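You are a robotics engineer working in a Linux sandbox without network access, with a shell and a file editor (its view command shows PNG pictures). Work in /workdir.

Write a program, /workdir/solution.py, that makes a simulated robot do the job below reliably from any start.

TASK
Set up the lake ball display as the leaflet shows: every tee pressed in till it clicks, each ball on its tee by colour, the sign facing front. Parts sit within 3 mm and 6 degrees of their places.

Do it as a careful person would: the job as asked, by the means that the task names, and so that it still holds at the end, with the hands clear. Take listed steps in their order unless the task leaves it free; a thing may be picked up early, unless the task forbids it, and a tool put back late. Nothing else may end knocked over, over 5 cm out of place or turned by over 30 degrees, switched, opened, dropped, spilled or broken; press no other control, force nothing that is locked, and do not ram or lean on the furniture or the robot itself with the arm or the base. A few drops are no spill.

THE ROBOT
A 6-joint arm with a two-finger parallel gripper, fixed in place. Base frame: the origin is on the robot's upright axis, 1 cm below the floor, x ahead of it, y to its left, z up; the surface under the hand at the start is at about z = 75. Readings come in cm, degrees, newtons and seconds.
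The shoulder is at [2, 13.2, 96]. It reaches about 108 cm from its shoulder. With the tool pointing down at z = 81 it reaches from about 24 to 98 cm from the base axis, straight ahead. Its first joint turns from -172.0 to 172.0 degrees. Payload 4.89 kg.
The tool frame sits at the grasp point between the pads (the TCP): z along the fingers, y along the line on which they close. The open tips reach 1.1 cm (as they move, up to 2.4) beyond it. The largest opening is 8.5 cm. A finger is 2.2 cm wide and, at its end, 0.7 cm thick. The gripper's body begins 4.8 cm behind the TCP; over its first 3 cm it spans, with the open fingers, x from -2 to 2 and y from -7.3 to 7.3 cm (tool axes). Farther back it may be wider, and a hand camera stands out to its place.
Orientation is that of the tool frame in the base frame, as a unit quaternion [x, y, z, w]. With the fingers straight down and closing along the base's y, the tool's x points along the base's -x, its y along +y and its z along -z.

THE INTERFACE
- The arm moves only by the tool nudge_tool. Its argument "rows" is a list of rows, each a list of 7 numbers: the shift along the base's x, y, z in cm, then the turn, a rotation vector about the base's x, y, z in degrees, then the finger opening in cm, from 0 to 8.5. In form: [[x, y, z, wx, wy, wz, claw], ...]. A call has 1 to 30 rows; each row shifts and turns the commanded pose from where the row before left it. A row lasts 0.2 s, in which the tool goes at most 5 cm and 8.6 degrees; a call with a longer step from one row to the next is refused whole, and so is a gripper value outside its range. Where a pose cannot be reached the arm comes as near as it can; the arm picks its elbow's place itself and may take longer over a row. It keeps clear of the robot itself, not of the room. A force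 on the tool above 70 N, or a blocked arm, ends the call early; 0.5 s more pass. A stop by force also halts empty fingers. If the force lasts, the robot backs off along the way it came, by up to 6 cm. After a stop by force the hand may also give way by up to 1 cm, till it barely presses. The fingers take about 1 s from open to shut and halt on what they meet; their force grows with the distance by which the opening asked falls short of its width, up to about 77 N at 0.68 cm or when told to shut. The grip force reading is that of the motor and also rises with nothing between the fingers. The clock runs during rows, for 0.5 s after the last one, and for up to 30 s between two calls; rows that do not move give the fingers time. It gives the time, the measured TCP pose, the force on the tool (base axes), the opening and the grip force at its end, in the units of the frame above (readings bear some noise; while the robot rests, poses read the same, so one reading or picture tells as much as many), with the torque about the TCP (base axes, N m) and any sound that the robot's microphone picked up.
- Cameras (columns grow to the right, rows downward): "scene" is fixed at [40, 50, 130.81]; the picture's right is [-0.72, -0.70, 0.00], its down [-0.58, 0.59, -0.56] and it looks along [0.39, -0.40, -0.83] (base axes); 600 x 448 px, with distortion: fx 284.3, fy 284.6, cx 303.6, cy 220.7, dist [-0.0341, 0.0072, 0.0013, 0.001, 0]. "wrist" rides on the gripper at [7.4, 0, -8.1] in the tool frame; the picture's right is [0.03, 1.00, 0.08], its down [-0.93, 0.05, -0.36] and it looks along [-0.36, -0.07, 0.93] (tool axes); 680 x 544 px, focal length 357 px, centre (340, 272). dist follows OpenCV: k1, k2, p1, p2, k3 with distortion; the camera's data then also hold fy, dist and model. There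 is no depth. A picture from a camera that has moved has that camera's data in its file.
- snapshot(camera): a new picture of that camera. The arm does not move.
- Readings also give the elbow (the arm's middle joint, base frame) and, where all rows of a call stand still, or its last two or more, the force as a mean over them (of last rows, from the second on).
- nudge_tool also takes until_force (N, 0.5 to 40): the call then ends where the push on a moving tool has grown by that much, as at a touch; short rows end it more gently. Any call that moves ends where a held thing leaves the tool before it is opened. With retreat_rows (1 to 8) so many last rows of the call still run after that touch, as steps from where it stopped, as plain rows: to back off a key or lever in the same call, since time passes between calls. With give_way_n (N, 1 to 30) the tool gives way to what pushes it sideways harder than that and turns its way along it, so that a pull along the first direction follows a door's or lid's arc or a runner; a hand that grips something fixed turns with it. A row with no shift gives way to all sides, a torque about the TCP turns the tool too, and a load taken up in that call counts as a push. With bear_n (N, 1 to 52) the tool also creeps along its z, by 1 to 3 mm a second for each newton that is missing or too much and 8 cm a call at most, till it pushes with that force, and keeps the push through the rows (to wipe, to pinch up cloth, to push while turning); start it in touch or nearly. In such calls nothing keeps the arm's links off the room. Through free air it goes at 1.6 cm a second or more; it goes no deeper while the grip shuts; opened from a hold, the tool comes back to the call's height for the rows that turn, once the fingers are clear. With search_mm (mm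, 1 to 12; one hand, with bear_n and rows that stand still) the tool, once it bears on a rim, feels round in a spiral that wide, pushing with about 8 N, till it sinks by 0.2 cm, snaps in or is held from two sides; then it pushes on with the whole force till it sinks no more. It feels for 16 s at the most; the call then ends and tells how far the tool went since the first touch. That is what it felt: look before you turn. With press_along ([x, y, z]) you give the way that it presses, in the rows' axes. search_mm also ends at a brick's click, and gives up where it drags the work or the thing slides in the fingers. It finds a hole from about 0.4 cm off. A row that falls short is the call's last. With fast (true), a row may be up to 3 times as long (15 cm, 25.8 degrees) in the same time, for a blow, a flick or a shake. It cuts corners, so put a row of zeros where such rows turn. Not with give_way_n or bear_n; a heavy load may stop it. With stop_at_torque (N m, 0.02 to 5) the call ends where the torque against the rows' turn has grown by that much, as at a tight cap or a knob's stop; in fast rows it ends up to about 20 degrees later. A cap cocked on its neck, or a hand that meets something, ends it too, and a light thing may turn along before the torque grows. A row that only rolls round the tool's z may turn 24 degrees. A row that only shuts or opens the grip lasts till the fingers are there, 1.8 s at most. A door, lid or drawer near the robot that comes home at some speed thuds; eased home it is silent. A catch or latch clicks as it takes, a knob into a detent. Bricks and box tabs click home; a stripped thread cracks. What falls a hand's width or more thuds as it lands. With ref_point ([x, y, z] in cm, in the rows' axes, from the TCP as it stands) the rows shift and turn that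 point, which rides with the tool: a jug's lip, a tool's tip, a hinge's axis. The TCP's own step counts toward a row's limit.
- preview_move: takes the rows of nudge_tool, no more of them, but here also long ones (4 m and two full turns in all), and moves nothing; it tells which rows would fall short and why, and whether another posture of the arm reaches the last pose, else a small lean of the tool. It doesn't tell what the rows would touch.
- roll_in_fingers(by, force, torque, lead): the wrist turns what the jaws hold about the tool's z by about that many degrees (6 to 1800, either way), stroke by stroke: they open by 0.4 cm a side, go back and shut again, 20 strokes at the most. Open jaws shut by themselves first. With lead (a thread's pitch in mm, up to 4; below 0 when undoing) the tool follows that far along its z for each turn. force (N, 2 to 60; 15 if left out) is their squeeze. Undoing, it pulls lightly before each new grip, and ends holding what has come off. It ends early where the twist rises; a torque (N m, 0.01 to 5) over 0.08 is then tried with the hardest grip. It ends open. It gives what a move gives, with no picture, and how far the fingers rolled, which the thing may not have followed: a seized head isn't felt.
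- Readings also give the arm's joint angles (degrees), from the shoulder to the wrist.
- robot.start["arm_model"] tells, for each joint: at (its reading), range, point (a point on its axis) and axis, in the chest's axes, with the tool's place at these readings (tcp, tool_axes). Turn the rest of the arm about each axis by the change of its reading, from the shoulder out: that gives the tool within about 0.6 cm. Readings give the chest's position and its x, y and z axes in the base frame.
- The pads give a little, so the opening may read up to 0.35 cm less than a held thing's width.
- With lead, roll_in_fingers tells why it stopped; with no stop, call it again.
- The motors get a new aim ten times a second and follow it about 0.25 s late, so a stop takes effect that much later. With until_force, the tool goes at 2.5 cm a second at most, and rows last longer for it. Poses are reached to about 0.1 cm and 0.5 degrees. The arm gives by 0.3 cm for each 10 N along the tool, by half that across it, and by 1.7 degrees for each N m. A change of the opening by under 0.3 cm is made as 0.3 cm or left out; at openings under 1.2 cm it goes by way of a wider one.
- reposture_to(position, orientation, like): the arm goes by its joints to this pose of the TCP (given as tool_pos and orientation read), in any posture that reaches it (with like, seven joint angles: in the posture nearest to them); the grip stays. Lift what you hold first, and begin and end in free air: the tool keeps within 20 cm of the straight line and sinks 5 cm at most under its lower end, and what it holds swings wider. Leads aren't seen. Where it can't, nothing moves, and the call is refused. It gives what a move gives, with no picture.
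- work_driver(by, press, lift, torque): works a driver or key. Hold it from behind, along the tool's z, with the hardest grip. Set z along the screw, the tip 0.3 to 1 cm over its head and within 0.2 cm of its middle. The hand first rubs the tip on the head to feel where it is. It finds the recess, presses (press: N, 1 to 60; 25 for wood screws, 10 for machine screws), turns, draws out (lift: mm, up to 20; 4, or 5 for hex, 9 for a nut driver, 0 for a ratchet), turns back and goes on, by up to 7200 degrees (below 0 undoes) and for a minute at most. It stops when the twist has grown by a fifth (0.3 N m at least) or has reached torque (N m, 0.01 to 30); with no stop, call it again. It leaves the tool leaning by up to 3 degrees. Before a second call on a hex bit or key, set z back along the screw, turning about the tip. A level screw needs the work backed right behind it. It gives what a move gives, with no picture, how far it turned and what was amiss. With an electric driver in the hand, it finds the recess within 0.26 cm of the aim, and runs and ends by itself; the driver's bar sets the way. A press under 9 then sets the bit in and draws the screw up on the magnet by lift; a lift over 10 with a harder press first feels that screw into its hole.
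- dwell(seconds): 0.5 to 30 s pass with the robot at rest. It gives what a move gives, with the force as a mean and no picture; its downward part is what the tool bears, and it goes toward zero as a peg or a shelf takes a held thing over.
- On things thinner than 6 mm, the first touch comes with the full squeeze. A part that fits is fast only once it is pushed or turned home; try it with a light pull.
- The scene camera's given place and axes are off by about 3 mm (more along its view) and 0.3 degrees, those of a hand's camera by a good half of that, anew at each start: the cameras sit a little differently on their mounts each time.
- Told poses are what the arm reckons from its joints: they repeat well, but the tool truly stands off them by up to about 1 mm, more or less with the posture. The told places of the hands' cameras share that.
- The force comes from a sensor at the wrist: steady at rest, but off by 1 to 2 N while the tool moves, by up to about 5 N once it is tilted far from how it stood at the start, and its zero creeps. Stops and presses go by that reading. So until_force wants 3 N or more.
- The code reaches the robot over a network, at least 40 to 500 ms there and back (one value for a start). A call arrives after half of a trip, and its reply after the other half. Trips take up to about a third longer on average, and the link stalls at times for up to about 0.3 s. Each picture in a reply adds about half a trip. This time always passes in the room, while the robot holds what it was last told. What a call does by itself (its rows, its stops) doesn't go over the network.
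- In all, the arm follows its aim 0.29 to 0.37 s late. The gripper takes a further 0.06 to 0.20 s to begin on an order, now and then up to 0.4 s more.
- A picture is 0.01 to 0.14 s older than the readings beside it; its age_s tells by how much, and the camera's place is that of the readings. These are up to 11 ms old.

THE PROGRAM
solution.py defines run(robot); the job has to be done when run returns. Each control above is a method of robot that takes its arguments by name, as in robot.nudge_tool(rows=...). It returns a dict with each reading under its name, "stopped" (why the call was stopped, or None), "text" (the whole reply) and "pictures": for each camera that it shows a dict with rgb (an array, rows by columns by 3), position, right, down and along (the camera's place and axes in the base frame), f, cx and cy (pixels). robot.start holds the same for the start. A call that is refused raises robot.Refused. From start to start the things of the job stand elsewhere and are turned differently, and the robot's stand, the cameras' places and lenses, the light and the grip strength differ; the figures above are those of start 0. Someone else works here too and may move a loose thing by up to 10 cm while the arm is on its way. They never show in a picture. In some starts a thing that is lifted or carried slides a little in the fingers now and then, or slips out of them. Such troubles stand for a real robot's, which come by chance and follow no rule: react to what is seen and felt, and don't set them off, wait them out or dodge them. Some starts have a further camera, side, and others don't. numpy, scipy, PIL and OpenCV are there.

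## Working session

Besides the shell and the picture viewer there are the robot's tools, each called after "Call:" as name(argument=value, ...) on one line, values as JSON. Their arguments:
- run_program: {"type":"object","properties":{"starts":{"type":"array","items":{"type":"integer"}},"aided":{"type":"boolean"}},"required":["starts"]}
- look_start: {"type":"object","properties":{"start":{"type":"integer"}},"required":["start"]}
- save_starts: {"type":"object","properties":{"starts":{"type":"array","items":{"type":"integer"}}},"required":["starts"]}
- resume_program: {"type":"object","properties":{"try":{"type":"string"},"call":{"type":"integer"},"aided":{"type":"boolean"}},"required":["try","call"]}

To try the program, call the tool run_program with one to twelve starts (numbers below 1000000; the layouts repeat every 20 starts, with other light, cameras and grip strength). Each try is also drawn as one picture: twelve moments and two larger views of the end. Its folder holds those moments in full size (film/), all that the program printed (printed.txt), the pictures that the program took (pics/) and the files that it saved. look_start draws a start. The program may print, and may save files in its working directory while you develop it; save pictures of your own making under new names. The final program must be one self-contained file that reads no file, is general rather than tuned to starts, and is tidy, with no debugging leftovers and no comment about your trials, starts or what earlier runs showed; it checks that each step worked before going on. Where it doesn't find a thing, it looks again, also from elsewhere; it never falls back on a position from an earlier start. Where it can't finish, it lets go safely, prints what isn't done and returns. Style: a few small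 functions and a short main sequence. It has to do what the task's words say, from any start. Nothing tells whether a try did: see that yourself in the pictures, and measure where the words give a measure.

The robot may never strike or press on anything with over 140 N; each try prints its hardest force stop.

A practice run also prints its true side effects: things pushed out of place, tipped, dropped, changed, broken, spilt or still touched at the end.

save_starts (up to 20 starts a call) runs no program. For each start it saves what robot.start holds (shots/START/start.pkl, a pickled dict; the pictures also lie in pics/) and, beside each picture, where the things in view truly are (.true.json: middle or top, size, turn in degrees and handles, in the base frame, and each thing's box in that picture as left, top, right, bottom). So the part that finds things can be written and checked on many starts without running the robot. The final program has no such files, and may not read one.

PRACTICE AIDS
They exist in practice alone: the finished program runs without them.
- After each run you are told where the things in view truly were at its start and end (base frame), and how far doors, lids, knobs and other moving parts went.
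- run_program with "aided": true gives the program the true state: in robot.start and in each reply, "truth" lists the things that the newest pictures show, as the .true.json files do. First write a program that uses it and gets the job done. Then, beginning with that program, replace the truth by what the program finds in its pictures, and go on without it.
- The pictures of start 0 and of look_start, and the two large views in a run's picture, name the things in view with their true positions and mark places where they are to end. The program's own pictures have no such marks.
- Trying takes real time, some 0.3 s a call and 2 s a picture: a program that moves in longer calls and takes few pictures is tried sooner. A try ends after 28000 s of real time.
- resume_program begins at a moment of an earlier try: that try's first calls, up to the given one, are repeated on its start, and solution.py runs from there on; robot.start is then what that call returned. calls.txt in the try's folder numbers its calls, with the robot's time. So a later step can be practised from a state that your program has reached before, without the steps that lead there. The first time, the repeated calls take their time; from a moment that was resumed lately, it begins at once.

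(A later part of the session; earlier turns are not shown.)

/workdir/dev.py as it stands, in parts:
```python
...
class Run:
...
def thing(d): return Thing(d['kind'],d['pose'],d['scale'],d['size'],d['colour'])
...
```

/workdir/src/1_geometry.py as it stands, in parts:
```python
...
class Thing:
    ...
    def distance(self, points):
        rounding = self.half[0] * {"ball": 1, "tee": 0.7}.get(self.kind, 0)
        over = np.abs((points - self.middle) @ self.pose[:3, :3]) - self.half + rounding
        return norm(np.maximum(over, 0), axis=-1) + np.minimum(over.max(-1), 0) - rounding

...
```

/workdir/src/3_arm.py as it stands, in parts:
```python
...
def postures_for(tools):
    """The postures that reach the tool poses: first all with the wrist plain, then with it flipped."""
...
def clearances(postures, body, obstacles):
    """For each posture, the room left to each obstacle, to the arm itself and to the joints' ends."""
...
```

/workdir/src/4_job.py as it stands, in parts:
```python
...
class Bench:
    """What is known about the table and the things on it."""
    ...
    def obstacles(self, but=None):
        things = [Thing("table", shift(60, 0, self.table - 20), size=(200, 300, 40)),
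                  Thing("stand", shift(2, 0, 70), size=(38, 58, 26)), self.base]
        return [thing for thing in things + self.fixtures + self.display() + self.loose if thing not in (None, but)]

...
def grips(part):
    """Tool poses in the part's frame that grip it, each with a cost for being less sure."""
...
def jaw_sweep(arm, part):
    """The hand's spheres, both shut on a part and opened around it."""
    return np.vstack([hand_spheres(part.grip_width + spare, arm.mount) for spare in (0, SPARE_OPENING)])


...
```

```bash
cd /workdir && cat > rep.py <<'E'
import sys,glob,re,pickle,numpy as np
np.set_printoptions(suppress=True,precision=2)
for d in sorted(sum((glob.glob('runs/%s*'%a) for a in sys.argv[1:]),[])):
    L=open(d+'/log.txt').read().splitlines(); out=[]; odd=[]; n=0; kind=''; F=[]
    for l in L:
        w=l.split()
        if len(w)<2: continue
        if w[1]=='grip': out.append([w[2][:2],0,''])
        elif w[1]=='touch': out[-1][1]+=1
        elif w[1]=='pressed': out[-1][2]+='/%d%s'%(float(w[-1][:-1]),'' if w[2]=='True' else '!')
        elif w[1]=='gap': F.append(float(w[-1]))
        elif w[1] in('SETBACK','!!','CRASH','travel'): odd.append(l[:170])
        elif w[1]=='in' and float(w[-1])>.28 and float(w[3])>.55: odd.append(l+' '+out[-1][0])
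        elif w[1]=='check' and (l.count('array')>2 or max(map(float,re.findall(r'\((\d\.\d+), array',l)))<.55): odd.append(re.sub(r'array|\s\s+','',l)[:170])
        elif w[1]=='relook' and .55<float(w[2])<.65: odd.append(l+' '+out[-1][0])
        elif w[1]=='examined' and w[3]=='0': odd.append(l)
        elif w[1]=='centre': out[-1][2]+='c'
    print(d[5:],'grip %d'%np.median(F or [0]),' '.join('%s%d%s'%tuple(o) for o in out).replace('ccc','C'),L[-1])
    last=None
    for l in odd[:14]: print('    ',l)
E
python rep.py 017; grep -E "examined tee|SETBACK" runs/017_start111/log.txt | tail -8; grep -E "centre|lying" runs/017_start{1,7,13}/log.txt | cut -c10-; python dev.py 017_start111 -1 -2
```

```text
017_start1 grip 18 lo1 ta6 te1 te1 te1 te1 te1/10 te1 po1 po1 si1C ba1 ba1 ba1 ba1 ba1 ba1 [312] cpu 36.42
     [238] check ('ball', 0) [(0.53, ([ 0.04,0.05, -0.]))]
     [312] check ('sign', 0) [(0.51, ([ 0.07, -0.04, -0.11])), (0.47, ([-0.01, -0.01, -0.01]))]
017_start111 grip 20 lo1 ta1 te1/26 te1/25 te1/26 te1/25 te1/26 [272] cpu 77.24
     [28] in hand 0.84 [-0.02  0.01  0.74] [-0.12 -0.11 -0.37] 0.76 lo
     [112] SETBACK fit ('tee', 3) there is no room to grip it
     [172] SETBACK fit ('tee', 5) there is no room to grip it
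     [192] SETBACK fit ('tee', 5) there is no room to grip it
     [212] SETBACK fit ('tee', 5) there is no room to grip it
     [232] SETBACK fit ('tee', 5) there is no room to grip it
     [252] SETBACK fit ('tee', 5) there is no room to grip it
     [272] SETBACK fit ('tee', 5) there is no room to grip it
017_start13 grip 42 lo1 ta1 te1/46 te1/45 te1/37 te1/36 te1/25 te0 te1/38 po1 po1 si3CC ba1 ba1 ba1 ba1 ba1 ba1 [399] cpu 61.67
     [159] SETBACK fit ('tee', 5) there is no room to grip it
     [179] SETBACK fit ('tee', 5) there is no room to grip it
     [202] SETBACK fit ('tee', 5) it is no longer where it was
     [292] in hand 0.59 [-0.27  0.02  0.4 ] [ 0.35 -0.33 -0.11] 0.46 si
     [325] check ('ball', 0) [(0.52, ([-0.08, -0.03,0.04]))]
017_start7 grip 65 lo1 ta1 te1/48 te1/48 te1/49 te1/36 te1/48 te1/46 po1 po4 si1C ba1 ba1 ba1 ba1 ba1 ba1 [343] cpu 32.22
[212] examined tee 1 [48.61 37.94 75.09] [0.0]
[212] SETBACK fit ('tee', 5) there is no room to grip it
[232] examined tee 1 [48.6  37.96 75.09] [0.0]
[232] SETBACK fit ('tee', 5) there is no room to grip it
[252] examined tee 1 [48.6  37.96 75.09] [0.0]
[252] SETBACK fit ('tee', 5) there is no room to grip it
[272] examined tee 1 [48.62 37.99 75.09] [0.0]
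[272] SETBACK fit ('tee', 5) there is no room to grip it
start1/log.txt:[169] lying 0.94 0.94 [ 0.    0.   -0.04] [0.13 0.15 0.02]
start1/log.txt:[188] lying 0.98 1.0 [-0.02 -0.02 -0.02] [-0.95  0.45 -0.33]
start1/log.txt:[206] lying 0.87 0.86 [-0.   -0.01 -0.02] [ 0.33 -0.17 -0.06]
start1/log.txt:[221] centre 0.87 [ 0.03  0.03 -0.01]
start1/log.txt:[221] centre 1.0 [-0.06 -0.01  0.01]
start1/log.txt:[221] centre 0.68 [-0.04  0.   -0.01]
start7/log.txt:[192] lying 0.93 1.0 [-0.01 -0.06 -0.11] [0.47 0.58 0.42]
start7/log.txt:[211] lying 0.96 0.95 [-0.01 -0.01 -0.02] [-0.08  0.5  -0.22]
start7/log.txt:[240] lying 0.93 0.93 [-0.  0. -0.] [-0.01 -0.42  0.02]
start7/log.txt:[254] centre 0.92 [ 0.    0.06 -0.05]
start7/log.txt:[254] centre 1.0 [-0.17  0.   -0.02]
start7/log.txt:[254] centre 0.49 [-0.24  0.01 -0.  ]
start13/log.txt:[247] lying 0.92 1.0 [-0.02 -0.1  -0.15] [-0.26  0.56 -0.34]
start13/log.txt:[265] lying 0.98 1.0 [-0.02 -0.01 -0.02] [ 0.26 -0.27  0.13]
start13/log.txt:[283] lying 0.87 0.88 [-0.   -0.01 -0.01] [ 0.27 -0.28 -0.04]
start13/log.txt:[304] centre 0.58 [0.02 0.14 0.08]
start13/log.txt:[304] centre 0.97 [-0.13  0.02  0.13]
start13/log.txt:[304] centre 0.57 [-0.28  0.01  0.03]
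start13/log.txt:[310] centre 0.6 [-0.13  0.13  0.06]
start13/log.txt:[310] centre 0.98 [-0.12  0.01  0.11]
start13/log.txt:[310] centre 0.63 [-0.17  0.03  0.02]
```

View /workdir/v/a.png

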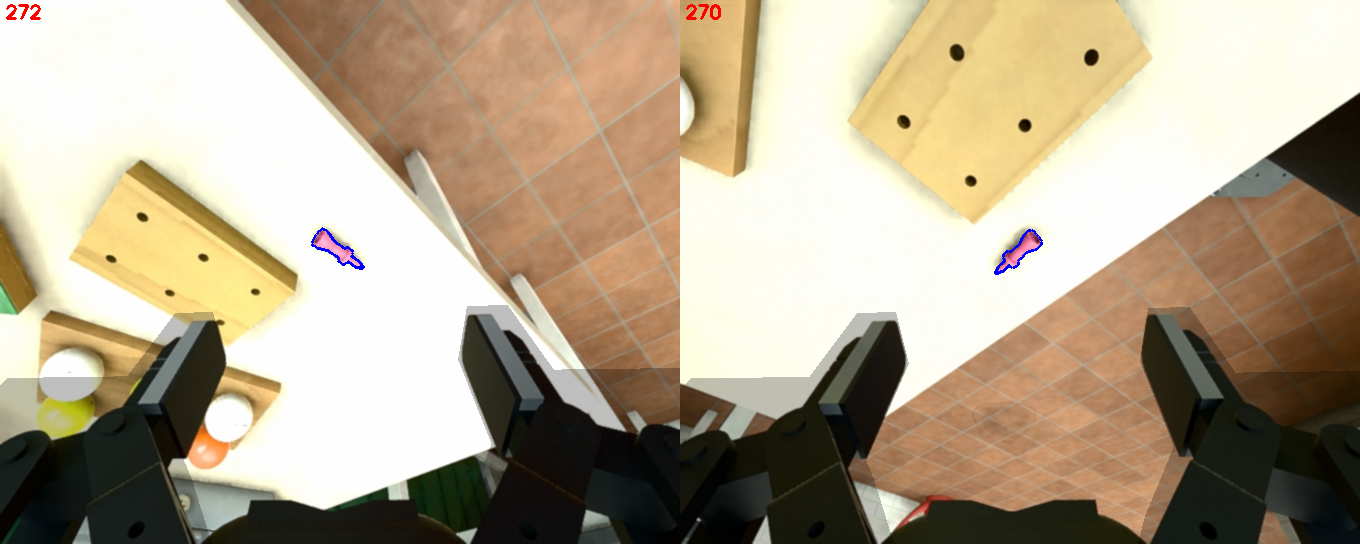

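```bash
cd /workdir && cat >> dev.py <<'E'
def load_bench(r,i=-1):
    d=r.dev['benches'][i]; b=Bench(); b.table=d['table']; b.base=thing(d['base']); b.leaflet=thing(d['leaflet']); b.fitted=d['fitted']; b.colours='orange yellow yellow white white white'.split()
    b.fixtures=[thing(t) for t in d['fixtures']]; b.loose=[thing(t) for t in d['loose']]; return b
class FakeArm:
    def __init__(s,r): s.mount=r.mount; s.posture=np.array([55,10,95,0,90,0.])
E
cat > t.py <<'E'
from dev import *
r=Run('017_start111'); b=load_bench(r); a=FakeArm(r)
T=[t for t in b.loose if t.kind=='tee']; print([t.middle for t in T], [T[0].distance(t.middle) for t in T])
part=T[0]; poses,costs=grips(part); tools=part.pose@poses; P=postures_for(tools); ob=b.obstacles(but=part)
c=clearances(P,jaw_sweep(a,part),ob); names=[t.kind for t in ob]+['own']+list('123456')
for i in np.argsort(-c.min(1))[:8]: print(P[i],c[i].min().round(2),names[c[i].argmin()])
E
python t.py; sed -n '/^\[179\]/,/^\[240\]/p' runs/017_start13/log.txt | cut -c1-160; python dev.py 017_start13 202 292 304 325
```

```text
[array([48.62, 37.99, 75.09]), array([48.35, 36.45, 77.34])] [np.float64(-0.6339143069180492), np.float64(1.6168867346015152)]
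[ 48.28  35.16  77.05 -13.36  34.71  88.01] -0.17 tee
[ 48.28  35.16  77.05 166.64 -34.71 -91.99] -0.17 tee
[ 48.22  35.31  77.22 -17.73  45.81  93.88] -0.17 table
[ 48.22  35.31  77.22 -17.73  45.81 -86.12] -0.17 table
[ 48.22  35.31  77.22 162.27 -45.81  93.88] -0.17 table
[ 48.22  35.31  77.22 162.27 -45.81 -86.12] -0.17 table
[ 48.21  35.48  77.22 -19.94  57.32 -81.14] -0.29 tee
[ 48.21  35.48  77.22 -19.94  57.32  98.86] -0.29 tee
[179] examined tee 1 [44.77 52.41 73.85] [0.0]
[179] SETBACK fit ('tee', 5) there is no room to grip it
[191] track 1.0 [ 0.02  0.01 -0.04] 0.04 616
[195] track 1.0 [ 0.01 -0.    0.02] -0.03 422
[195] stock si po po WYYWWOte 
[199] examined tee 1 [44.76 52.41 73.85] [0.0]
[199] grip tee 18.06 [2.2 0.  2.6] [-0.71  0.   -0.71] [46.98 51.04 76.05 28.13 53.31 48.17]
[202] relook 0.0 [0. 0. 0.] 0.0
[202] SETBACK fit ('tee', 5) it is no longer where it was
[214] track 1.0 [ 0.01  0.   -0.01] 0.04 593
[218] track 1.0 [-0.03 -0.01  0.03] -0.03 423
[218] stock si po po WYYWWOte 
[222] examined tee 1 [45.71 61.95 73.85] [0.0]
[222] grip tee 11.7 [2.05 0.   2.6 ] [-0.71  0.   -0.71] [ 46.73  59.56  75.9   -7.47  45.49 100.59]
[225] relook 0.79 [0.01 0.03 0.  ] 0.0
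[227] gap 1.25 1.24 [-2.8, 0.8, 1.0] 49.1
[230] in hand 0.52 [-0.04 -0.01  0.1 ] [ 0.02 -0.02 -0.02] 0.1
[230] track 0.9 [0.02 0.08 0.  ] -0.02 139
[233] touch [-0.01 -0.02  0.1 ] [-0.1, -1.0, 1.5]
[236] check ('tee', 5) [(0.94, array([ 0.06, -0.25,  0.03]))]
[242] pressed True [ 0.1   0.01 -0.03] [-6.2, -2.8, 38.3]
[247] lying 0.92 1.0 [-0.02 -0.1  -0.15] [-0.26  0.56 -0.34]
[247] examined post 1 [ 66.8  -11.07  73.99] [0.0]
[247] grip post 3.56 [0.   1.95 0.95] [-0.   -0.71 -0.71] [ 65.9  -11.37  75.94 -29.37  54.23 133.92]
[250] relook 1.0 [-0.11 -0.14  0.  ] 0.07
[252] gap 1.52 1.52 [-1.9, -0.8, 0.7] 45.3
[255] in hand 0.76 [-0.02  0.03  0.04] [-0.03  0.01 -0.14] 0.05
[255] track 1.0 [ 0.02 -0.15 -0.01] 0.1 59
[258] touch [0.01 0.04 0.02] [0.5, -0.9, 1.2]
[261] check ('post', 0) [(0.85, array([ 0.01,  0.21, -0.07]))]
[265] lying 0.98 1.0 [-0.02 -0.01 -0.02] [ 0.26 -0.27  0.13]
[265] examined post 1 [ 74.81 -16.57  73.99] [0.0]
[265] grip post 3.12 [ 0.    1.95 -0.55] [-0.   -0.71 -0.71] [ 75.36 -16.64  75.94 -42.79  74.47 -16.13]
[268] relook 0.92 [-0.05 -0.02  0.  ] -0.06
[270] gap 1.52 1.52 [-1.0, -1.4, 0.0] 43.8
[273] in hand 0.8 [0.01 0.   0.07] [ 0.    0.06 -0.04] 0.06
[273] track 1.0 [-0.04  0.11 -0.  ] -0.02 86
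[276] touch [ 0.   -0.06  0.08] [-1.8, -0.6, 1.2]
[279] check ('post', 1) [(0.88, array([-0.03, -0.02,  0.04]))]
[283] lying 0.87 0.88 [-0.   -0.01 -0.01] [ 0.27 -0.28 -0.04]
[283] examined sign 1 [53.58 -9.65 74.52] [-0.0]
[283] grip sign 5.92 [-0.48 -1.36  0.  ] [ 0.5   0.87 -0.  ] [ 53.41  -9.2   75.88 -18.51 114.04  50.58]
[286] relook 1.0 [ 0.03 -0.    0.  ] -0.08
[288] gap 5.33 5.32 [0.5, -0.8, 0.1] 42.9
[292] in hand 0.59 [-0.27  0.02  0.4 ] [ 0.35 -0.33 -0.11] 0.46
[292] track 0.36 [-0.01 -0.16  0.  ] -0.07 8
[295] touch [-0.03  0.03  2.4 ] [-2.3, -1.1, 4.2]
[298] touch [0.05 0.11 2.46] [-1.9, -1.6, 2.8]
[301] touch [-0.05 -0.13  0.09] [-1.3, -1.5, 2.7]
[304] centre 0.58 [0.02 0.14 0.08]
[304] centre 0.97 [-0.13  0.02  0.13]
[304] centre 0.57 [-0.28  0.01  0.03]
[306] gap 5.33 5.32 [-1.6, -1.3, 1.5] 42.1
[310] centre 0.6 [-0.13  0.13  0.06]
[310] centre 0.98 [-0.12  0.01  0.11]
[310] centre 0.63 [-0.17  0.03  0.02]
[311] check ('sign', 0) [(0.61, array([ 0.07, -0.22,  0.06]))]
[311] grip ball 1.75 [ 0.   -0.    1.16] [-0.  0. -1.] [ 67.89  55.87  77.36  -0.    90.   -87.17]
[314] relook 0.77 [ 0.06 -0.04 -0.07] 0.0
[316] gap 4.05 4.06 [0.3, -0.2, 0.2] 39.1
[319] in hand 0.35 [ 0.05 -0.01  0.09] [ 0. -0.  0.] 0.09
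[319] track 1.0 [ 0.04 -0.04  0.  ] -0.09 43
[322] touch [-0.01 -0.01  0.16] [-0.2, -0.1, -0.2]
[325] check ('ball', 0) [(0.52, array([-0.08, -0.03,  0.04]))]
[325] grip ball 1.15 [ 0.   -0.    1.16] [-0.  0. -1.] [ 67.32  43.06  77.17   0.    90.   -95.22]
[328] relook 1.0 [-0.01 -0.06 -0.02] 0.0
[330] gap 4.05 4.06 [0.3, 0.0, 0.8] 37.9
[333] in hand 0.83 [0.02 0.01 0.05] [-0. -0. -0.] 0.05
[333] track 1.0 [-0.02 -0.02  0.01] -0.01 60
[336] touch [0.01 0.01 0.02] [0.7, 0.3, 0.2]
[339] check ('ball', 1) [(1.0, array([-0.04,  0.03,  0.03]))]
[339] grip ball 1.0 [-0.   -0.    1.16] [ 0.  0. -1.] [ 61.06  49.8   77.22  -0.    90.   -13.27]
[342] relook 1.0 [ 0.   -0.02 -0.04] 0.0
[344] gap 4.05 4.06 [0.2, -0.2, 0.3] 35.8
[347] in hand 0.78 [0.04 0.05 0.05] [ 0. -0.  0.] 0.07
[347] track 1.0 [-0.01  0.03 -0.  ] 0.0 92
[350] touch [-0.    0.02  0.06] [0.2, -0.4, 0.4]
[353] check ('ball', 2) [(1.0, array([-0.03,  0.05,  0.01]))]
[353] grip ball 0.52 [-0.    0.    1.16] [ 0. -0. -1.] [60.8  43.38 77.16 -0.   90.   57.31]
[356] relook 1.0 [-0.02  0.03 -0.03] 0.0
[358] gap 4.05 4.06 [0.5, -0.2, 0.5] 35.9
[361] in hand 0.82 [-0.01  0.    0.02] [ 0.  0. -0.] 0.02
[361] track 1.0 [ 0.   -0.01  0.01] 0.01 67
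[364] touch [ 0.04 -0.01  0.  ] [0.7, 0.1, -0.1]
[367] check ('ball', 3) [(1.0, array([0.08, 0.04, 0.02]))]
[367] grip ball 0.77 [-0.    0.    1.16] [ 0. -0. -1.] [ 61.39  56.21  77.23   0.    90.   110.64]
[370] relook 1.0 [ 0.01  0.08 -0.06] 0.0
[372] gap 4.05 4.06 [0.8, 0.1, 0.2] 38.3
[375] in hand 0.82 [ 0.   -0.01  0.07] [-0.  0.  0.] 0.07
[375] track 1.0 [-0.01  0.02 -0.01] 0.04 56
[378] touch [0.02 0.02 0.06] [0.5, 0.2, -0.2]
[381] check ('ball', 4) [(1.0, array([ 0.05, -0.  ,  0.02]))]
[381] grip ball 0.47 [-0.    0.    1.16] [ 0. -0. -1.] [ 67.62  49.49  77.2    0.    90.   104.01]
[384] relook 1.0 [ 0.02  0.06 -0.04] 0.0
[386] gap 4.05 4.06 [1.3, 0.3, 0.2] 36.1
[389] in hand 0.77 [0.02 0.04 0.07] [0. 0. 0.] 0.07
[389] track 1.0 [ 0.04  0.01 -0.  ] -0.03 54
[392] touch [-0.02  0.06  0.04] [0.0, -0.1, 0.1]
[395] check ('ball', 5) [(1.0, array([-0.01,  0.01,  0.02]))]
[399] track 1.0 [-0.04 -0.02 -0.01] -0.02 198
[399] check ('sign', 0) [(0.97, array([ 0.14, -0.02, -0.06])), (0.69, array([ 0.14,  0.02, -0.05]))]
[399] check ('ball', 0) [(1.0, array([-0.03,  0.02, -0.03])), (0.57, array([-0.04,  0.02,  0.01]))]
[399] check ('ball', 1) [(1.0, array([-0.01,  0.05,  0.01])), (0.87, array([-0.01,  0.03,  0.  ]))]
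[399] check ('ball', 2) [(1.0, array([-0.01,  0.03,  0.01])), (1.0, array([-0.04,  0.03,  0.01]))]
[399] check ('ball', 3) [(1.0, array([-0.01,  0.01,  0.  ])), (0.67, array([ 0.07,  0.04, -0.  ]))]
[399] check ('ball', 4) [(1.0, array([0.  , 0.  , 0.01])), (0.75, array([ 0.03,  0.03, -0.  ]))]
[399] check ('ball', 5) [(1.0, array([-0.01,  0.  ,  0.02])), (0.92, array([-0.03,  0.02, -0.01]))]
[399] cpu 61.67
```

View /workdir/v/a.png

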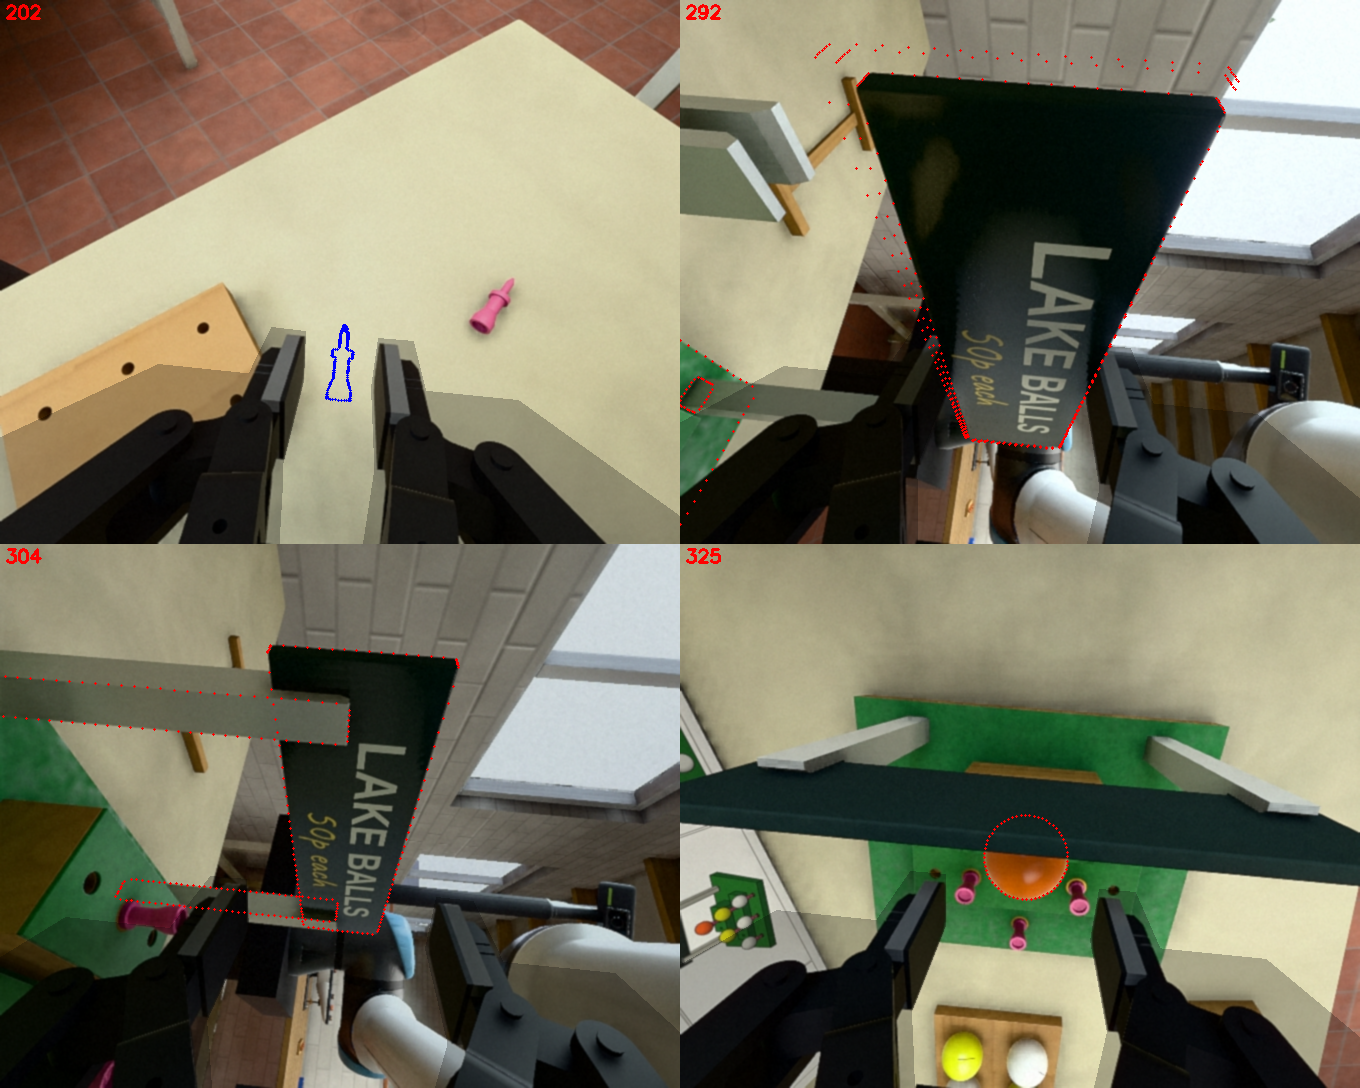

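```bash
cd /workdir && wc -l src/*.py && cat src/4_job.py
```

```text
  173 src/1_geometry.py
  542 src/2_vision.py
  237 src/3_arm.py
  489 src/4_job.py
   76 src/9_dev.py
 1517 total
# ---------------------------------------------------------------- looking over the table

# A place is a kind of part and the number of its seat. These are in the leaflet's order.
PLACES = [(kind, index) for kind in ("long step", "tall step", "tee", "post", "sign", "ball")
          for index in range(len(seats(kind)))]
KIT_COLOURS = ["orange"] + 3 * ["white"] + 2 * ["yellow"]
# Reach, bearing and tilt of the tool for the pictures that cover the work area.
SURVEY = [(45, 58, 10), (45, 15, 10), (45, -30, 10), (68, -22, 0), (68, 10, 0), (68, 40, 0)]


class Bench:
    """What is known about the table and the things on it."""

    def __init__(self):
        self.table = 75.0
        self.base = self.leaflet = self.colours = None
        self.fixtures, self.loose, self.fitted, self.faults = [], [], [], []
        self.swerves = cycle((0, 7, -7, 14, -14))

    def seated(self, place):
        """The part as it sits in its place."""
        kind, index = place
        return Thing(kind, self.base.pose @ shift(*seats(kind)[index] * self.base.scale), self.base.scale,
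                     colour=self.colours[index] if kind == "ball" else None)

    def missing(self):
        return [place for place in PLACES if place not in self.fitted]

    def display(self):
        return [self.seated(place) for place in self.fitted]

    def obstacles(self, but=None):
        things = [Thing("table", shift(60, 0, self.table - 20), size=(200, 300, 40)),
                  Thing("stand", shift(2, 0, 70), size=(38, 58, 26)), self.base]
        return [thing for thing in things + self.fixtures + self.display() + self.loose if thing not in (None, but)]

    def unhidden(self, view):
        """The view without the pixels that the fitted parts take up."""
        view = deepcopy(view)
        for part in self.display():
            view.cover(part.corners())
        return view

    def lay_flat(self, part):
        """Sets a lying part exactly on the table or the base, if it is about that high."""
        for level in (self.table, self.table + 2 * self.base.half[2]):
            height = level + part.half[2 if part.kind in STEP_ROWS else 0]
            if abs(part.middle[2] - height) < 0.65 and part.kind != "sign" and part.kind != "ball":
                part.middle[2] = height


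def overview(arm, bench):
    """Views of the whole work area, from other places each time."""
    arm.claw, swerve, views = WIDE_OPEN, next(bench.swerves), []
    for reach, angle, tilt in SURVEY:
        tool = shift(*SHOULDER) @ turn(Z * (angle + swerve)) @ shift(reach, 0, 24) @ turn(Y * tilt) @ FINGERS_DOWN
        arm.travel(postures_for(tool[None])[0], bench.obstacles())
        views.append(arm.view())
    return views


def look_around(arm, bench, point, distance, count, lean=38):
    """Views of a point from different sides."""
    sides, shares = np.array(list(product(range(0, 360, 15), (1, 0.5)))).T
    cameras = (shift(*point) @ turn(np.outer(sides, Z)) @ turn(np.outer(180 + lean * shares, Y))
               @ turn(Z * -90) @ shift(0, 0, -distance))
    penalties, views = 12 * (1 - shares), []
    for _ in range(count):
        side = sides[arm.reach_any(cameras @ inv(arm.mount), bench.obstacles(), penalties)]
        penalties = penalties + 24 * ramp(abs(wrap(sides - side)), 90, 0)
        views.append(arm.view())
    return views


def keep_out(leaflet):
    """The leaflet, and the room's sides behind it and beyond the table's end."""
    level = shift(*leaflet.middle) @ turn(Z * bearing(leaflet.pose[:3, 0]))
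    return [Thing("card", leaflet.pose @ shift(0, 0, -4), size=(44, 32, 10)),
            Thing("wall", level @ shift(0, 40, 0), size=(300, 40, 200)),
            Thing("wall", level @ shift(92, 0, 0), size=(40, 300, 200))]


def take_stock(bench, views):
    """Lists the loose parts that the views show."""
    for view in views:
        view.cover(bench.leaflet.corners())
    bench.fixtures, bench.loose = keep_out(bench.leaflet), []
    known = views, bench.table, bench.base.scale
    flat = [part for kind in ("sign", "long step", "tall step", "post") for part in find_parts(kind, *known)]
    for part in flat + find_balls(*known) + spot_tees(*known):
        within_reach = norm((part.middle - SHOULDER)[:2]) < 100
        if within_reach and all(thing.distance(part.middle) > 0.45 for thing in bench.obstacles()):
            bench.lay_flat(part)
            bench.loose.append(part)
    bench.fixtures += find_cash_box(views, bench.table, bench.leaflet)
    note("stock", "".join(p.colour[0].upper() if p.colour else p.kind[:2] + " " for p in bench.loose))  #dev
    keep_bench(bench)  #dev


def get_bearings(arm, bench, _attempt):
    """Finds the base, reads the leaflet and lists the parts."""
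    views = overview(arm, bench)
    bench.base = find_base(views, bench.table)
    bench.table = bench.base.middle[2] - bench.base.half[2]
    bench.leaflet = find_leaflet(views, bench.table)
    bench.fixtures = keep_out(bench.leaflet)
    bench.colours = read_colours(bench.leaflet, views)
    if sorted(bench.colours) != KIT_COLOURS:
        raise Setback("the leaflet's colours do not show clearly")
    close = look_around(arm, bench, bench.base.middle, 29, 3, 45) + look_around(arm, bench, bench.base.middle, 25, 1, 5)
    error = calibrate(bench.base, close + clearest(views, bench.base.middle, 2))
    bench.table = bench.base.middle[2] - bench.base.half[2]
    arm.mount_error = arm.mount_error @ error
    for view in views:
        view.pose = view.pose @ error
    note("base", bench.base.middle, bearing(bench.base.pose[:3, 0]), "size", bench.base.scale * 26, "table", bench.table, "".join(c[0] for c in bench.colours))  #dev
    take_stock(bench, views)


def track_base(bench, views):
    """Follows small shifts of the base. Tells False if it is missing from views that should show it."""
    views = [bench.unhidden(view) for view in views]
    pose, quality = measure(bench.base, views, (0.5, 0.5, 0.02, 0, 0, 2), 0.8)
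    edges = bench.base.points(felt_outline("base", bench.base.size / 2)[:, 0])
    note("track", quality, (pose - bench.base.pose)[:3, 3], turn_between(bench.base.pose, pose)[2], sum(view.sees(edges).sum() for view in views))  #dev
    if sum(view.sees(edges).sum() for view in views) < 30:
        return True
    if quality > 0.5:
        bench.base.pose = pose
    return quality > 0.5


def look_again(arm, bench):
    views = overview(arm, bench)
    if not track_base(bench, clearest(views, bench.base.middle)):
        pose = find_base(views, bench.table).pose
        bench.base.pose = raised(pose, bench.base.middle[2] - pose[2, 3])
    if not track_base(bench, look_around(arm, bench, bench.base.middle, 34, 2)):
        raise Setback("the base does not show clearly")
    take_stock(bench, views)


def measure_lying(part, views):
    """Measures a post or the sign as lying flat or, if that fits clearly better, aslant."""
    part.pose, quality = measure(part, views, (1, 1, 0.3 * (part.kind == "sign"), 0, 0, 8), 1)
    aslant = part.pose
    for reach in (1, 0.5, 0.2):
        aslant, better = measure(part.posed(aslant), views, (1, 1, 1, 6, 6, 6), reach)
    note("lying", quality, better, (aslant - part.pose)[:3, 3], turn_between(part.pose, aslant))  #dev
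    if quality < 0.8 and better > quality + 0.2:
        part.pose, quality = aslant, better
    return quality > 0.55 and orient(part, views)


def examine(arm, bench, part):
    """Measures a loose part from close by, or strikes it off the list if it is not there."""
    views = look_around(arm, bench, part.middle, 22, 2)
    if part.kind == "tee":
        found = [tee for tee in find_tees(views, bench.table, part.scale)
                 if all(thing.distance(tee.middle) > 0 for thing in bench.display())]
        for tee in found:
            if abs(tee.pose[2, 2]) < 0.15:
                tee.pose = frame(tee.middle, tee.pose[:3, 2] * (1, 1, 0), Z)
                bench.lay_flat(tee)
    else:
        found = [part] if measure_lying(part, views) else []
    for thing in found:
        thing.close_views = views
    note("examined", part.kind, len(found), found[0].middle if found else "", [round(float(t.pose[2, 2]), 3) for t in found])  #dev
    bench.loose = found + [other for other in bench.loose if other is not part and not any(
        other.kind == thing.kind and thing.distance(other.middle) < 1.5 for thing in found)]


def locate(arm, bench, wanted):
    """A loose part like the wanted one."""
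    while parts := [part for part in bench.loose if (part.kind, part.colour) == (wanted.kind, wanted.colour)]:
        part = parts[0]
        if part.close_views or part.kind in ("ball", *STEP_ROWS):
            return part
        try:
            examine(arm, bench, part)
        except Setback:
            note("SETBACK examine", part.kind, part.middle)  #dev
            bench.loose.remove(part)
    raise Setback("it is not to be seen")


# ---------------------------------------------------------------- picking up

# For each kind, the least turn about its upright that leaves it as it was.
SYMMETRY = {"long step": 180, "tall step": 180, "tee": 15, "post": 180, "sign": 360, "ball": 15}
SPARE_OPENING, SQUEEZE = 1.5, 0.8


def grips(part):
    """Tool poses in the part's frame that grip it, each with a cost for being less sure."""
    top = part.half[2]
    sides = turn(np.outer(np.arange(0, 360, 90 if part.kind == "post" else SYMMETRY[part.kind]), Z))
    # A hold is the place (x, z) of the middle of the pads' ends, the tool's tilt and a cost.
    if part.kind == "tee":
        holds = [(0, top - 0.8, 0, 0), (0, top - 0.2, 0, 3), (0, top - 0.4, 20, 4)]
        holds += [(x, top - 0.3, tilt, 7 * x) for x in (1.1, 1.25) for tilt in (35, 45, 55)]
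    elif part.kind == "post":
        holds = [(1.0, z, tilt, 0.2 * abs(z) + 0.03 * abs(tilt - 45))
                 for z in (-1.5, 0, 1.5, 3) for tilt in (30, 45, 60, 75, 90)]
    elif part.kind == "sign":
        sides = turn(np.outer((90, -90), X))
        holds = [(x, out + 0.5 * abs(np.sin(np.radians(2 * tilt))), tilt, 0.2 * abs(x) + 0.02 * abs(tilt) + 6 * out)
                 for x in (-3, -2, -1, 0, 1, 2, 3) for out in (0.1, 0.5, 0.93) for tilt in range(-60, 61, 15)]
    elif part.kind == "ball":
        holds = [(0, 0, tilt, 0.05 * tilt) for tilt in (0, 15, 30, 45)]
    else:
        holds = [(0, top - depth, tilt, 0.05 * tilt + 4 * (0.5 - depth)) for depth in (0.5, 0.1) for tilt in (0, 15, 30)]
    ends = [FINGERS_DOWN @ turn(Z * roll) @ shift(0, 0, 1.1 - finger_tip(part.grip_width)) for roll in (0, 180)]
    poses, costs = zip(*[(side @ shift(x, 0, z) @ turn(Y * tilt) @ end, cost)
                         for side, (x, z, tilt, cost), end in product(sides, holds, ends)])
    return np.array(poses), np.array(costs)


def alike_poses(thing):
    return thing.pose @ turn(np.outer(np.arange(0, 360, SYMMETRY[thing.kind]), Z))


def jaw_sweep(arm, part):
    """The hand's spheres, both shut on a part and opened around it."""
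    return np.vstack([hand_spheres(part.grip_width + spare, arm.mount) for spare in (0, SPARE_OPENING)])


def wood_risk(bench, part, tools):
    """For each tool pose, how likely the opened finger tips come down on a wooden holder."""
    sides = (part.grip_width + SPARE_OPENING) / 2 + np.array([-0.3, 0.3, 0.9])
    tips = apply(tools, lattice((-1.3, -0.6, 0, 0.6, 1.3), [*sides, *-sides], [finger_tip(part.grip_width)]))
    wood = [likeness(view.colours(tips), "wood", table_colour(view, bench.table)) for view in part.close_views]
    return (np.mean(wood or [0], axis=0) * (tips[..., 2] < bench.table + 1.7)).max(1)


def best_placing(arm, bench, seat, grip, start):
    """The cost of the handiest way to put a gripped part in its seat, and the posture for it."""
    tools = alike_poses(seat) @ grip
    postures = postures_for(tools)
    costs = working_costs(tools, jaw_sweep(arm, seat), bench.obstacles()) + wrist_work(start, postures)
    return costs.min(), postures[costs.argmin()]


def choose_grip(arm, bench, part, seat, attempt):
    """The grip and posture that suit both the part as it lies and its seat. Later attempts vary it."""
    poses, costs = grips(part)
    tools = part.pose @ poses
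    costs = costs + 12 * wood_risk(bench, part, tools) + np.random.default_rng(attempt).uniform(0, attempt, len(costs))
    postures = postures_for(tools)
    costs = (np.tile(costs, 2) + working_costs(tools, jaw_sweep(arm, part), bench.obstacles(but=part))
             + wrist_work(arm.posture, postures))
    best, best_cost = None, np.inf
    for tried, index in enumerate(np.argsort(costs)):
        if costs[index] + 0.2 * tried >= best_cost:
            break
        grip = poses[index % len(poses)]
        cost = costs[index] + best_placing(arm, bench, seat, grip, postures[index])[0]
        if cost < best_cost:
            best, best_cost = (grip, postures[index]), cost
    if best is None:
        keep_bench(bench)  #dev
        raise Setback("there is no room to grip it")
    note("grip", part.kind, best_cost, best[0][:3, 3], best[0][:3, 2], best[1])  #dev
    return best


def let_go(arm, part):
    arm.held = None
    arm.set_claw(part.grip_width + SPARE_OPENING)
    arm.move(backed_off(arm.tool), step=1.3)


def shut_on(arm, part, tool):
    """Brings the opened fingers to a tool pose and grips the part there."""
    if not arm.move(tool, step=0.35, until_force=6) and norm((arm.tool - tool)[:3, 3]) > 0.25:
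        let_go(arm, part)
        raise Setback("the fingers met something")
    arm.set_claw(part.grip_width - SQUEEZE)
    note("gap", arm.gap, part.grip_width, arm.reading["wrist_force"], arm.reading["grasp_force"])  #dev
    if abs(arm.gap + 0.05 - part.grip_width) > 0.35:
        let_go(arm, part)
        raise Setback("the grip missed it")


def pick(arm, bench, seat, attempt):
    part = locate(arm, bench, seat)
    grip, posture = choose_grip(arm, bench, part, seat, attempt)
    arm.travel(posture + (0, 0, HOVER, 0, 0, 0), bench.obstacles())
    arm.set_claw(part.grip_width + SPARE_OPENING)
    spread = 1, 1, 0.1 * (part.kind == "ball"), 0, 0, 8 * (SYMMETRY[part.kind] > 90)
    pose, quality = measure(part, [arm.view()], spread, 0.8)
    note("relook", quality, (pose - part.pose)[:3, 3], turn_between(part.pose, pose)[2])  #dev
    if quality < 0.55:
        raise Setback("it is no longer where it was")
    part.pose = pose
    shut_on(arm, part, part.pose @ grip)
    arm.held, arm.taken_at = part.moved(inv(arm.tool)), arm.posture
    arm.held.middle[1] = 0  # the jaws have centred it
    bench.loose.remove(part)
    arm.move(raised(arm.tool, HOVER), step=1)


def put_back(arm, bench):
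    """Sets the held part down, if possible where it was taken from."""
    with suppress(Setback):
        arm.travel(arm.taken_at + (0, 0, HOVER, 0, 0, 0), bench.obstacles())
    if part := arm.held:
        arm.move(raised(arm.tool, bench.table - arm.tool[2, 3]), step=0.25, until_force=4)
        let_go(arm, part)


# ---------------------------------------------------------------- fitting

def check_hold(arm, view):
    """Corrects the held part's pose if the view shows that it has slid in the fingers."""
    part = arm.held.moved(arm.tool)
    tilt = {"ball": 0, "tee": 0.1}.get(part.kind, 0.7)
    fits = [measure(part.moved(shift(*slide * arm.tool[:3, 2])), [view], (0.08, 0.05, 0.25, tilt, 2 * tilt, tilt),
                    0.3, arm.tool, held=True) for slide in (0, -0.5, 0.5)]
    pose, quality = max(fits, key=lambda fit: fit[1] - 0.15 * norm((fit[0] - part.pose)[:3, 3]))
    note("in hand", quality, (inv(arm.tool) @ pose - arm.held.pose)[:3, 3], turn_between(arm.held.pose, inv(arm.tool) @ pose), np.abs(part.posed(pose).corners() - part.corners()).max())  #dev
    if quality > 0.55 and np.abs(part.posed(pose).corners() - part.corners()).max() > 0.28:
        arm.held.pose = inv(arm.tool) @ pose


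def line_up(arm, bench, place):
    """Brings the held part over its place, and gives the tool pose at which it is home."""
    hover = ENGAGEMENT[place[0]] + 2
    for _ in range(4):
        cost, posture = best_placing(arm, bench, bench.seated(place), inv(arm.held.pose), arm.posture)
        if cost < np.inf:
            arm.travel(posture + (0, 0, hover, 0, 0, 0), bench.obstacles())
        view = arm.view()
        check_hold(arm, view)
        if not track_base(bench, [view]):
            raise Setback("the base is no longer where it was")
        homes = alike_poses(bench.seated(place)) @ inv(arm.held.pose)
        home = min(homes, key=lambda home: norm(turn_between(arm.tool, home)))
        if norm((raised(home, hover) - arm.tool)[:3, 3]) < 1:
            return home
    raise Setback("it could not be lined up")


def trial_aims(seat, home):
    """Tool poses around the reckoned one, the likeliest first."""
    closing = home[:3, 1]
    offsets = 0.16 * lattice(range(-2, 3), range(-5, 6), [0])
    for across, along, _ in sorted(offsets, key=lambda offset: np.hypot(1.4 * offset[0], offset[1])):
        if seat.kind == "sign":
            yield seat.pose @ twist((0, along, 0, 0, 0, 7 * across)) @ inv(seat.pose) @ home
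        else:
            yield shift(*across * closing + along * np.cross(closing, Z)) @ home


def feel_in(arm, seat, home):
    """Lowers the held part gently; where it meets the rim, lifts it and tries a little aside."""
    rim = ENGAGEMENT[seat.kind] * seat.scale
    arm.move(raised(home, rim + 0.8), step=0.3, until_force=6)
    for aim in trial_aims(seat, home):
        arm.follow([raised(aim, (arm.tool - home)[2, 3])])
        if arm.move(raised(aim, -0.8), step=0.13, until_force=4 if seat.kind == "ball" else 7):
            raise Setback("there is nothing under it")
        height = (arm.tool - home)[2, 3]
        note("touch", (arm.tool - home)[:3, 3], arm.reading["wrist_force"])  #dev
        if height < 0.8:
            if height > 0.25 and seat.kind != "ball":
                arm.move(raised(arm.tool, -1.2), step=0.1, until_force=12)
            return
        arm.move(raised(arm.tool, max(rim - height, 0) + 0.5))
    raise Setback("it does not go in")


def sits_right(bench, place, views):
    seat = bench.seated(place)
    fits = [measure(seat, [view], (0.3, 0.3, 0.1, 0, 0, 0), 0.4) for view in views]
    note("check", place, [(round(float(q), 2), (p - seat.pose)[:3, 3]) for p, q in fits])  #dev
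    return any(quality > 0.45 and norm((pose - seat.pose)[:3, 3]) < 0.45 for pose, quality in fits)


def confirm(arm, bench, place, views):
    """Makes sure, by these views or further ones, that a part sits in its place."""
    if not sits_right(bench, place, views):
        views = look_around(arm, bench, bench.seated(place).middle, 30, 3)
        if not track_base(bench, views):
            raise Setback("the base is no longer where it was")
        if not sits_right(bench, place, views):
            bench.fitted.remove(place)
            raise Setback("it is not in its place")


def press_home(arm, bench, tee):
    """Presses on a tee with the shut finger tips, harder step by step, till it clicks."""
    arm.set_claw(0)
    tools = alike_poses(tee) @ shift(0, 0, tee.half[2] + finger_tip(0)) @ FINGERS_DOWN
    tool = tools[arm.reach_any(raised(tools, 1.2), bench.obstacles(), np.zeros(len(tools)), margin=0)]
    unloaded = arm.reading["wrist_force"][2]
    if not arm.move(raised(tool, -0.8), step=0.15, until_force=5):
        for force in (16, 30, 42, 51, 57, 59):
            if not arm.clicked:
                arm.move(raised(arm.tool, (arm.reading["wrist_force"][2] - unloaded - force) / STIFFNESS), step=0.15)
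    note("pressed", arm.clicked, (arm.tool - tool)[:3, 3], arm.reading["wrist_force"])  #dev
    arm.move(raised(arm.tool, HOVER), step=1)


def centre_sign(arm, bench, tool):
    """Slides the sign, last held at this tool pose, till it is midway between the posts."""
    for _ in range(4):
        view, offsets = arm.view(), []
        for seat in map(bench.seated, [("sign", 0), ("post", 0), ("post", 1)]):
            pose, quality = measure(seat, [view], (0.4, 0.05, 0.1, 0, 0, 0), 0.6, seat.pose)
            offsets.append((inv(seat.pose) @ pose)[0, 3] * (quality > 0.5))
            note("centre", quality, (inv(seat.pose) @ pose)[:3, 3])  #dev
        error = offsets[0] - np.mean(offsets[1:]).clip(-0.15, 0.15)
        if abs(error) < 0.16:
            return
        sign = bench.seated(("sign", 0))
        shut_on(arm, sign, tool)
        tool = shift(*-error * sign.pose[:3, 0]) @ tool
        arm.follow([raised(arm.tool, 0.3), raised(tool, 0.3), tool])
        let_go(arm, sign)
    bench.faults.append("the sign is not centred")


def fit(arm, bench, attempt, place):
    """Fetches the part for a place, puts it in and checks it."""
    kind, index = place
    if attempt:
        look_again(arm, bench)
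    if place not in bench.fitted:
        pick(arm, bench, bench.seated(place), attempt)
        home, arm.clicked = line_up(arm, bench, place), False
        feel_in(arm, bench.seated(place), home)
        bench.fitted.append(place)
        home = arm.tool
        let_go(arm, arm.held)
        if kind == "sign":
            centre_sign(arm, bench, home)
    for _ in range(3):
        confirm(arm, bench, place, [arm.view()])
        if kind == "tee" and not arm.clicked:
            press_home(arm, bench, bench.seated(place))
        if kind != "tee" or arm.clicked:
            return
    bench.faults.append(f"tee {index + 1} did not click")


def inspect(arm, bench, _attempt):
    """Looks the finished display over, and strikes off what no longer sits in its place."""
    views = look_around(arm, bench, bench.base.middle + 6 * Z, 36, 2)
    if not track_base(bench, views):
        look_again(arm, bench)
    for place in PLACES[PLACES.index(("sign", 0)):]:
        with suppress(Setback):
            confirm(arm, bench, place, views)
    if bench.missing():
        look_again(arm, bench)


# ---------------------------------------------------------------- the job

def persist(step, arm, bench, *details):
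    """Repeats a step, each time with an empty hand, till it works."""
    for attempt in range(6):
        try:
            return step(arm, bench, attempt, *details)
        except Setback as setback:
            note("SETBACK", step.__name__, *details, setback)  #dev
            reason = setback
        if arm.held:
            with suppress(Setback):
                put_back(arm, bench)
    raise reason


def run(robot):
    arm, bench = Arm(robot), Bench()
    try:
        persist(get_bearings, arm, bench)
        for _ in range(3):
            for place in bench.missing():
                persist(fit, arm, bench, place)
            persist(inspect, arm, bench)
            if not bench.missing():
                break
    except Setback as setback:
        bench.faults.append(f"stopped because {setback}")
    undone = [f"{kind} {index + 1} is not in place" for kind, index in bench.missing()] + bench.faults
    print("Not done: " + "; ".join(undone) if undone else "The display is set up.")
```

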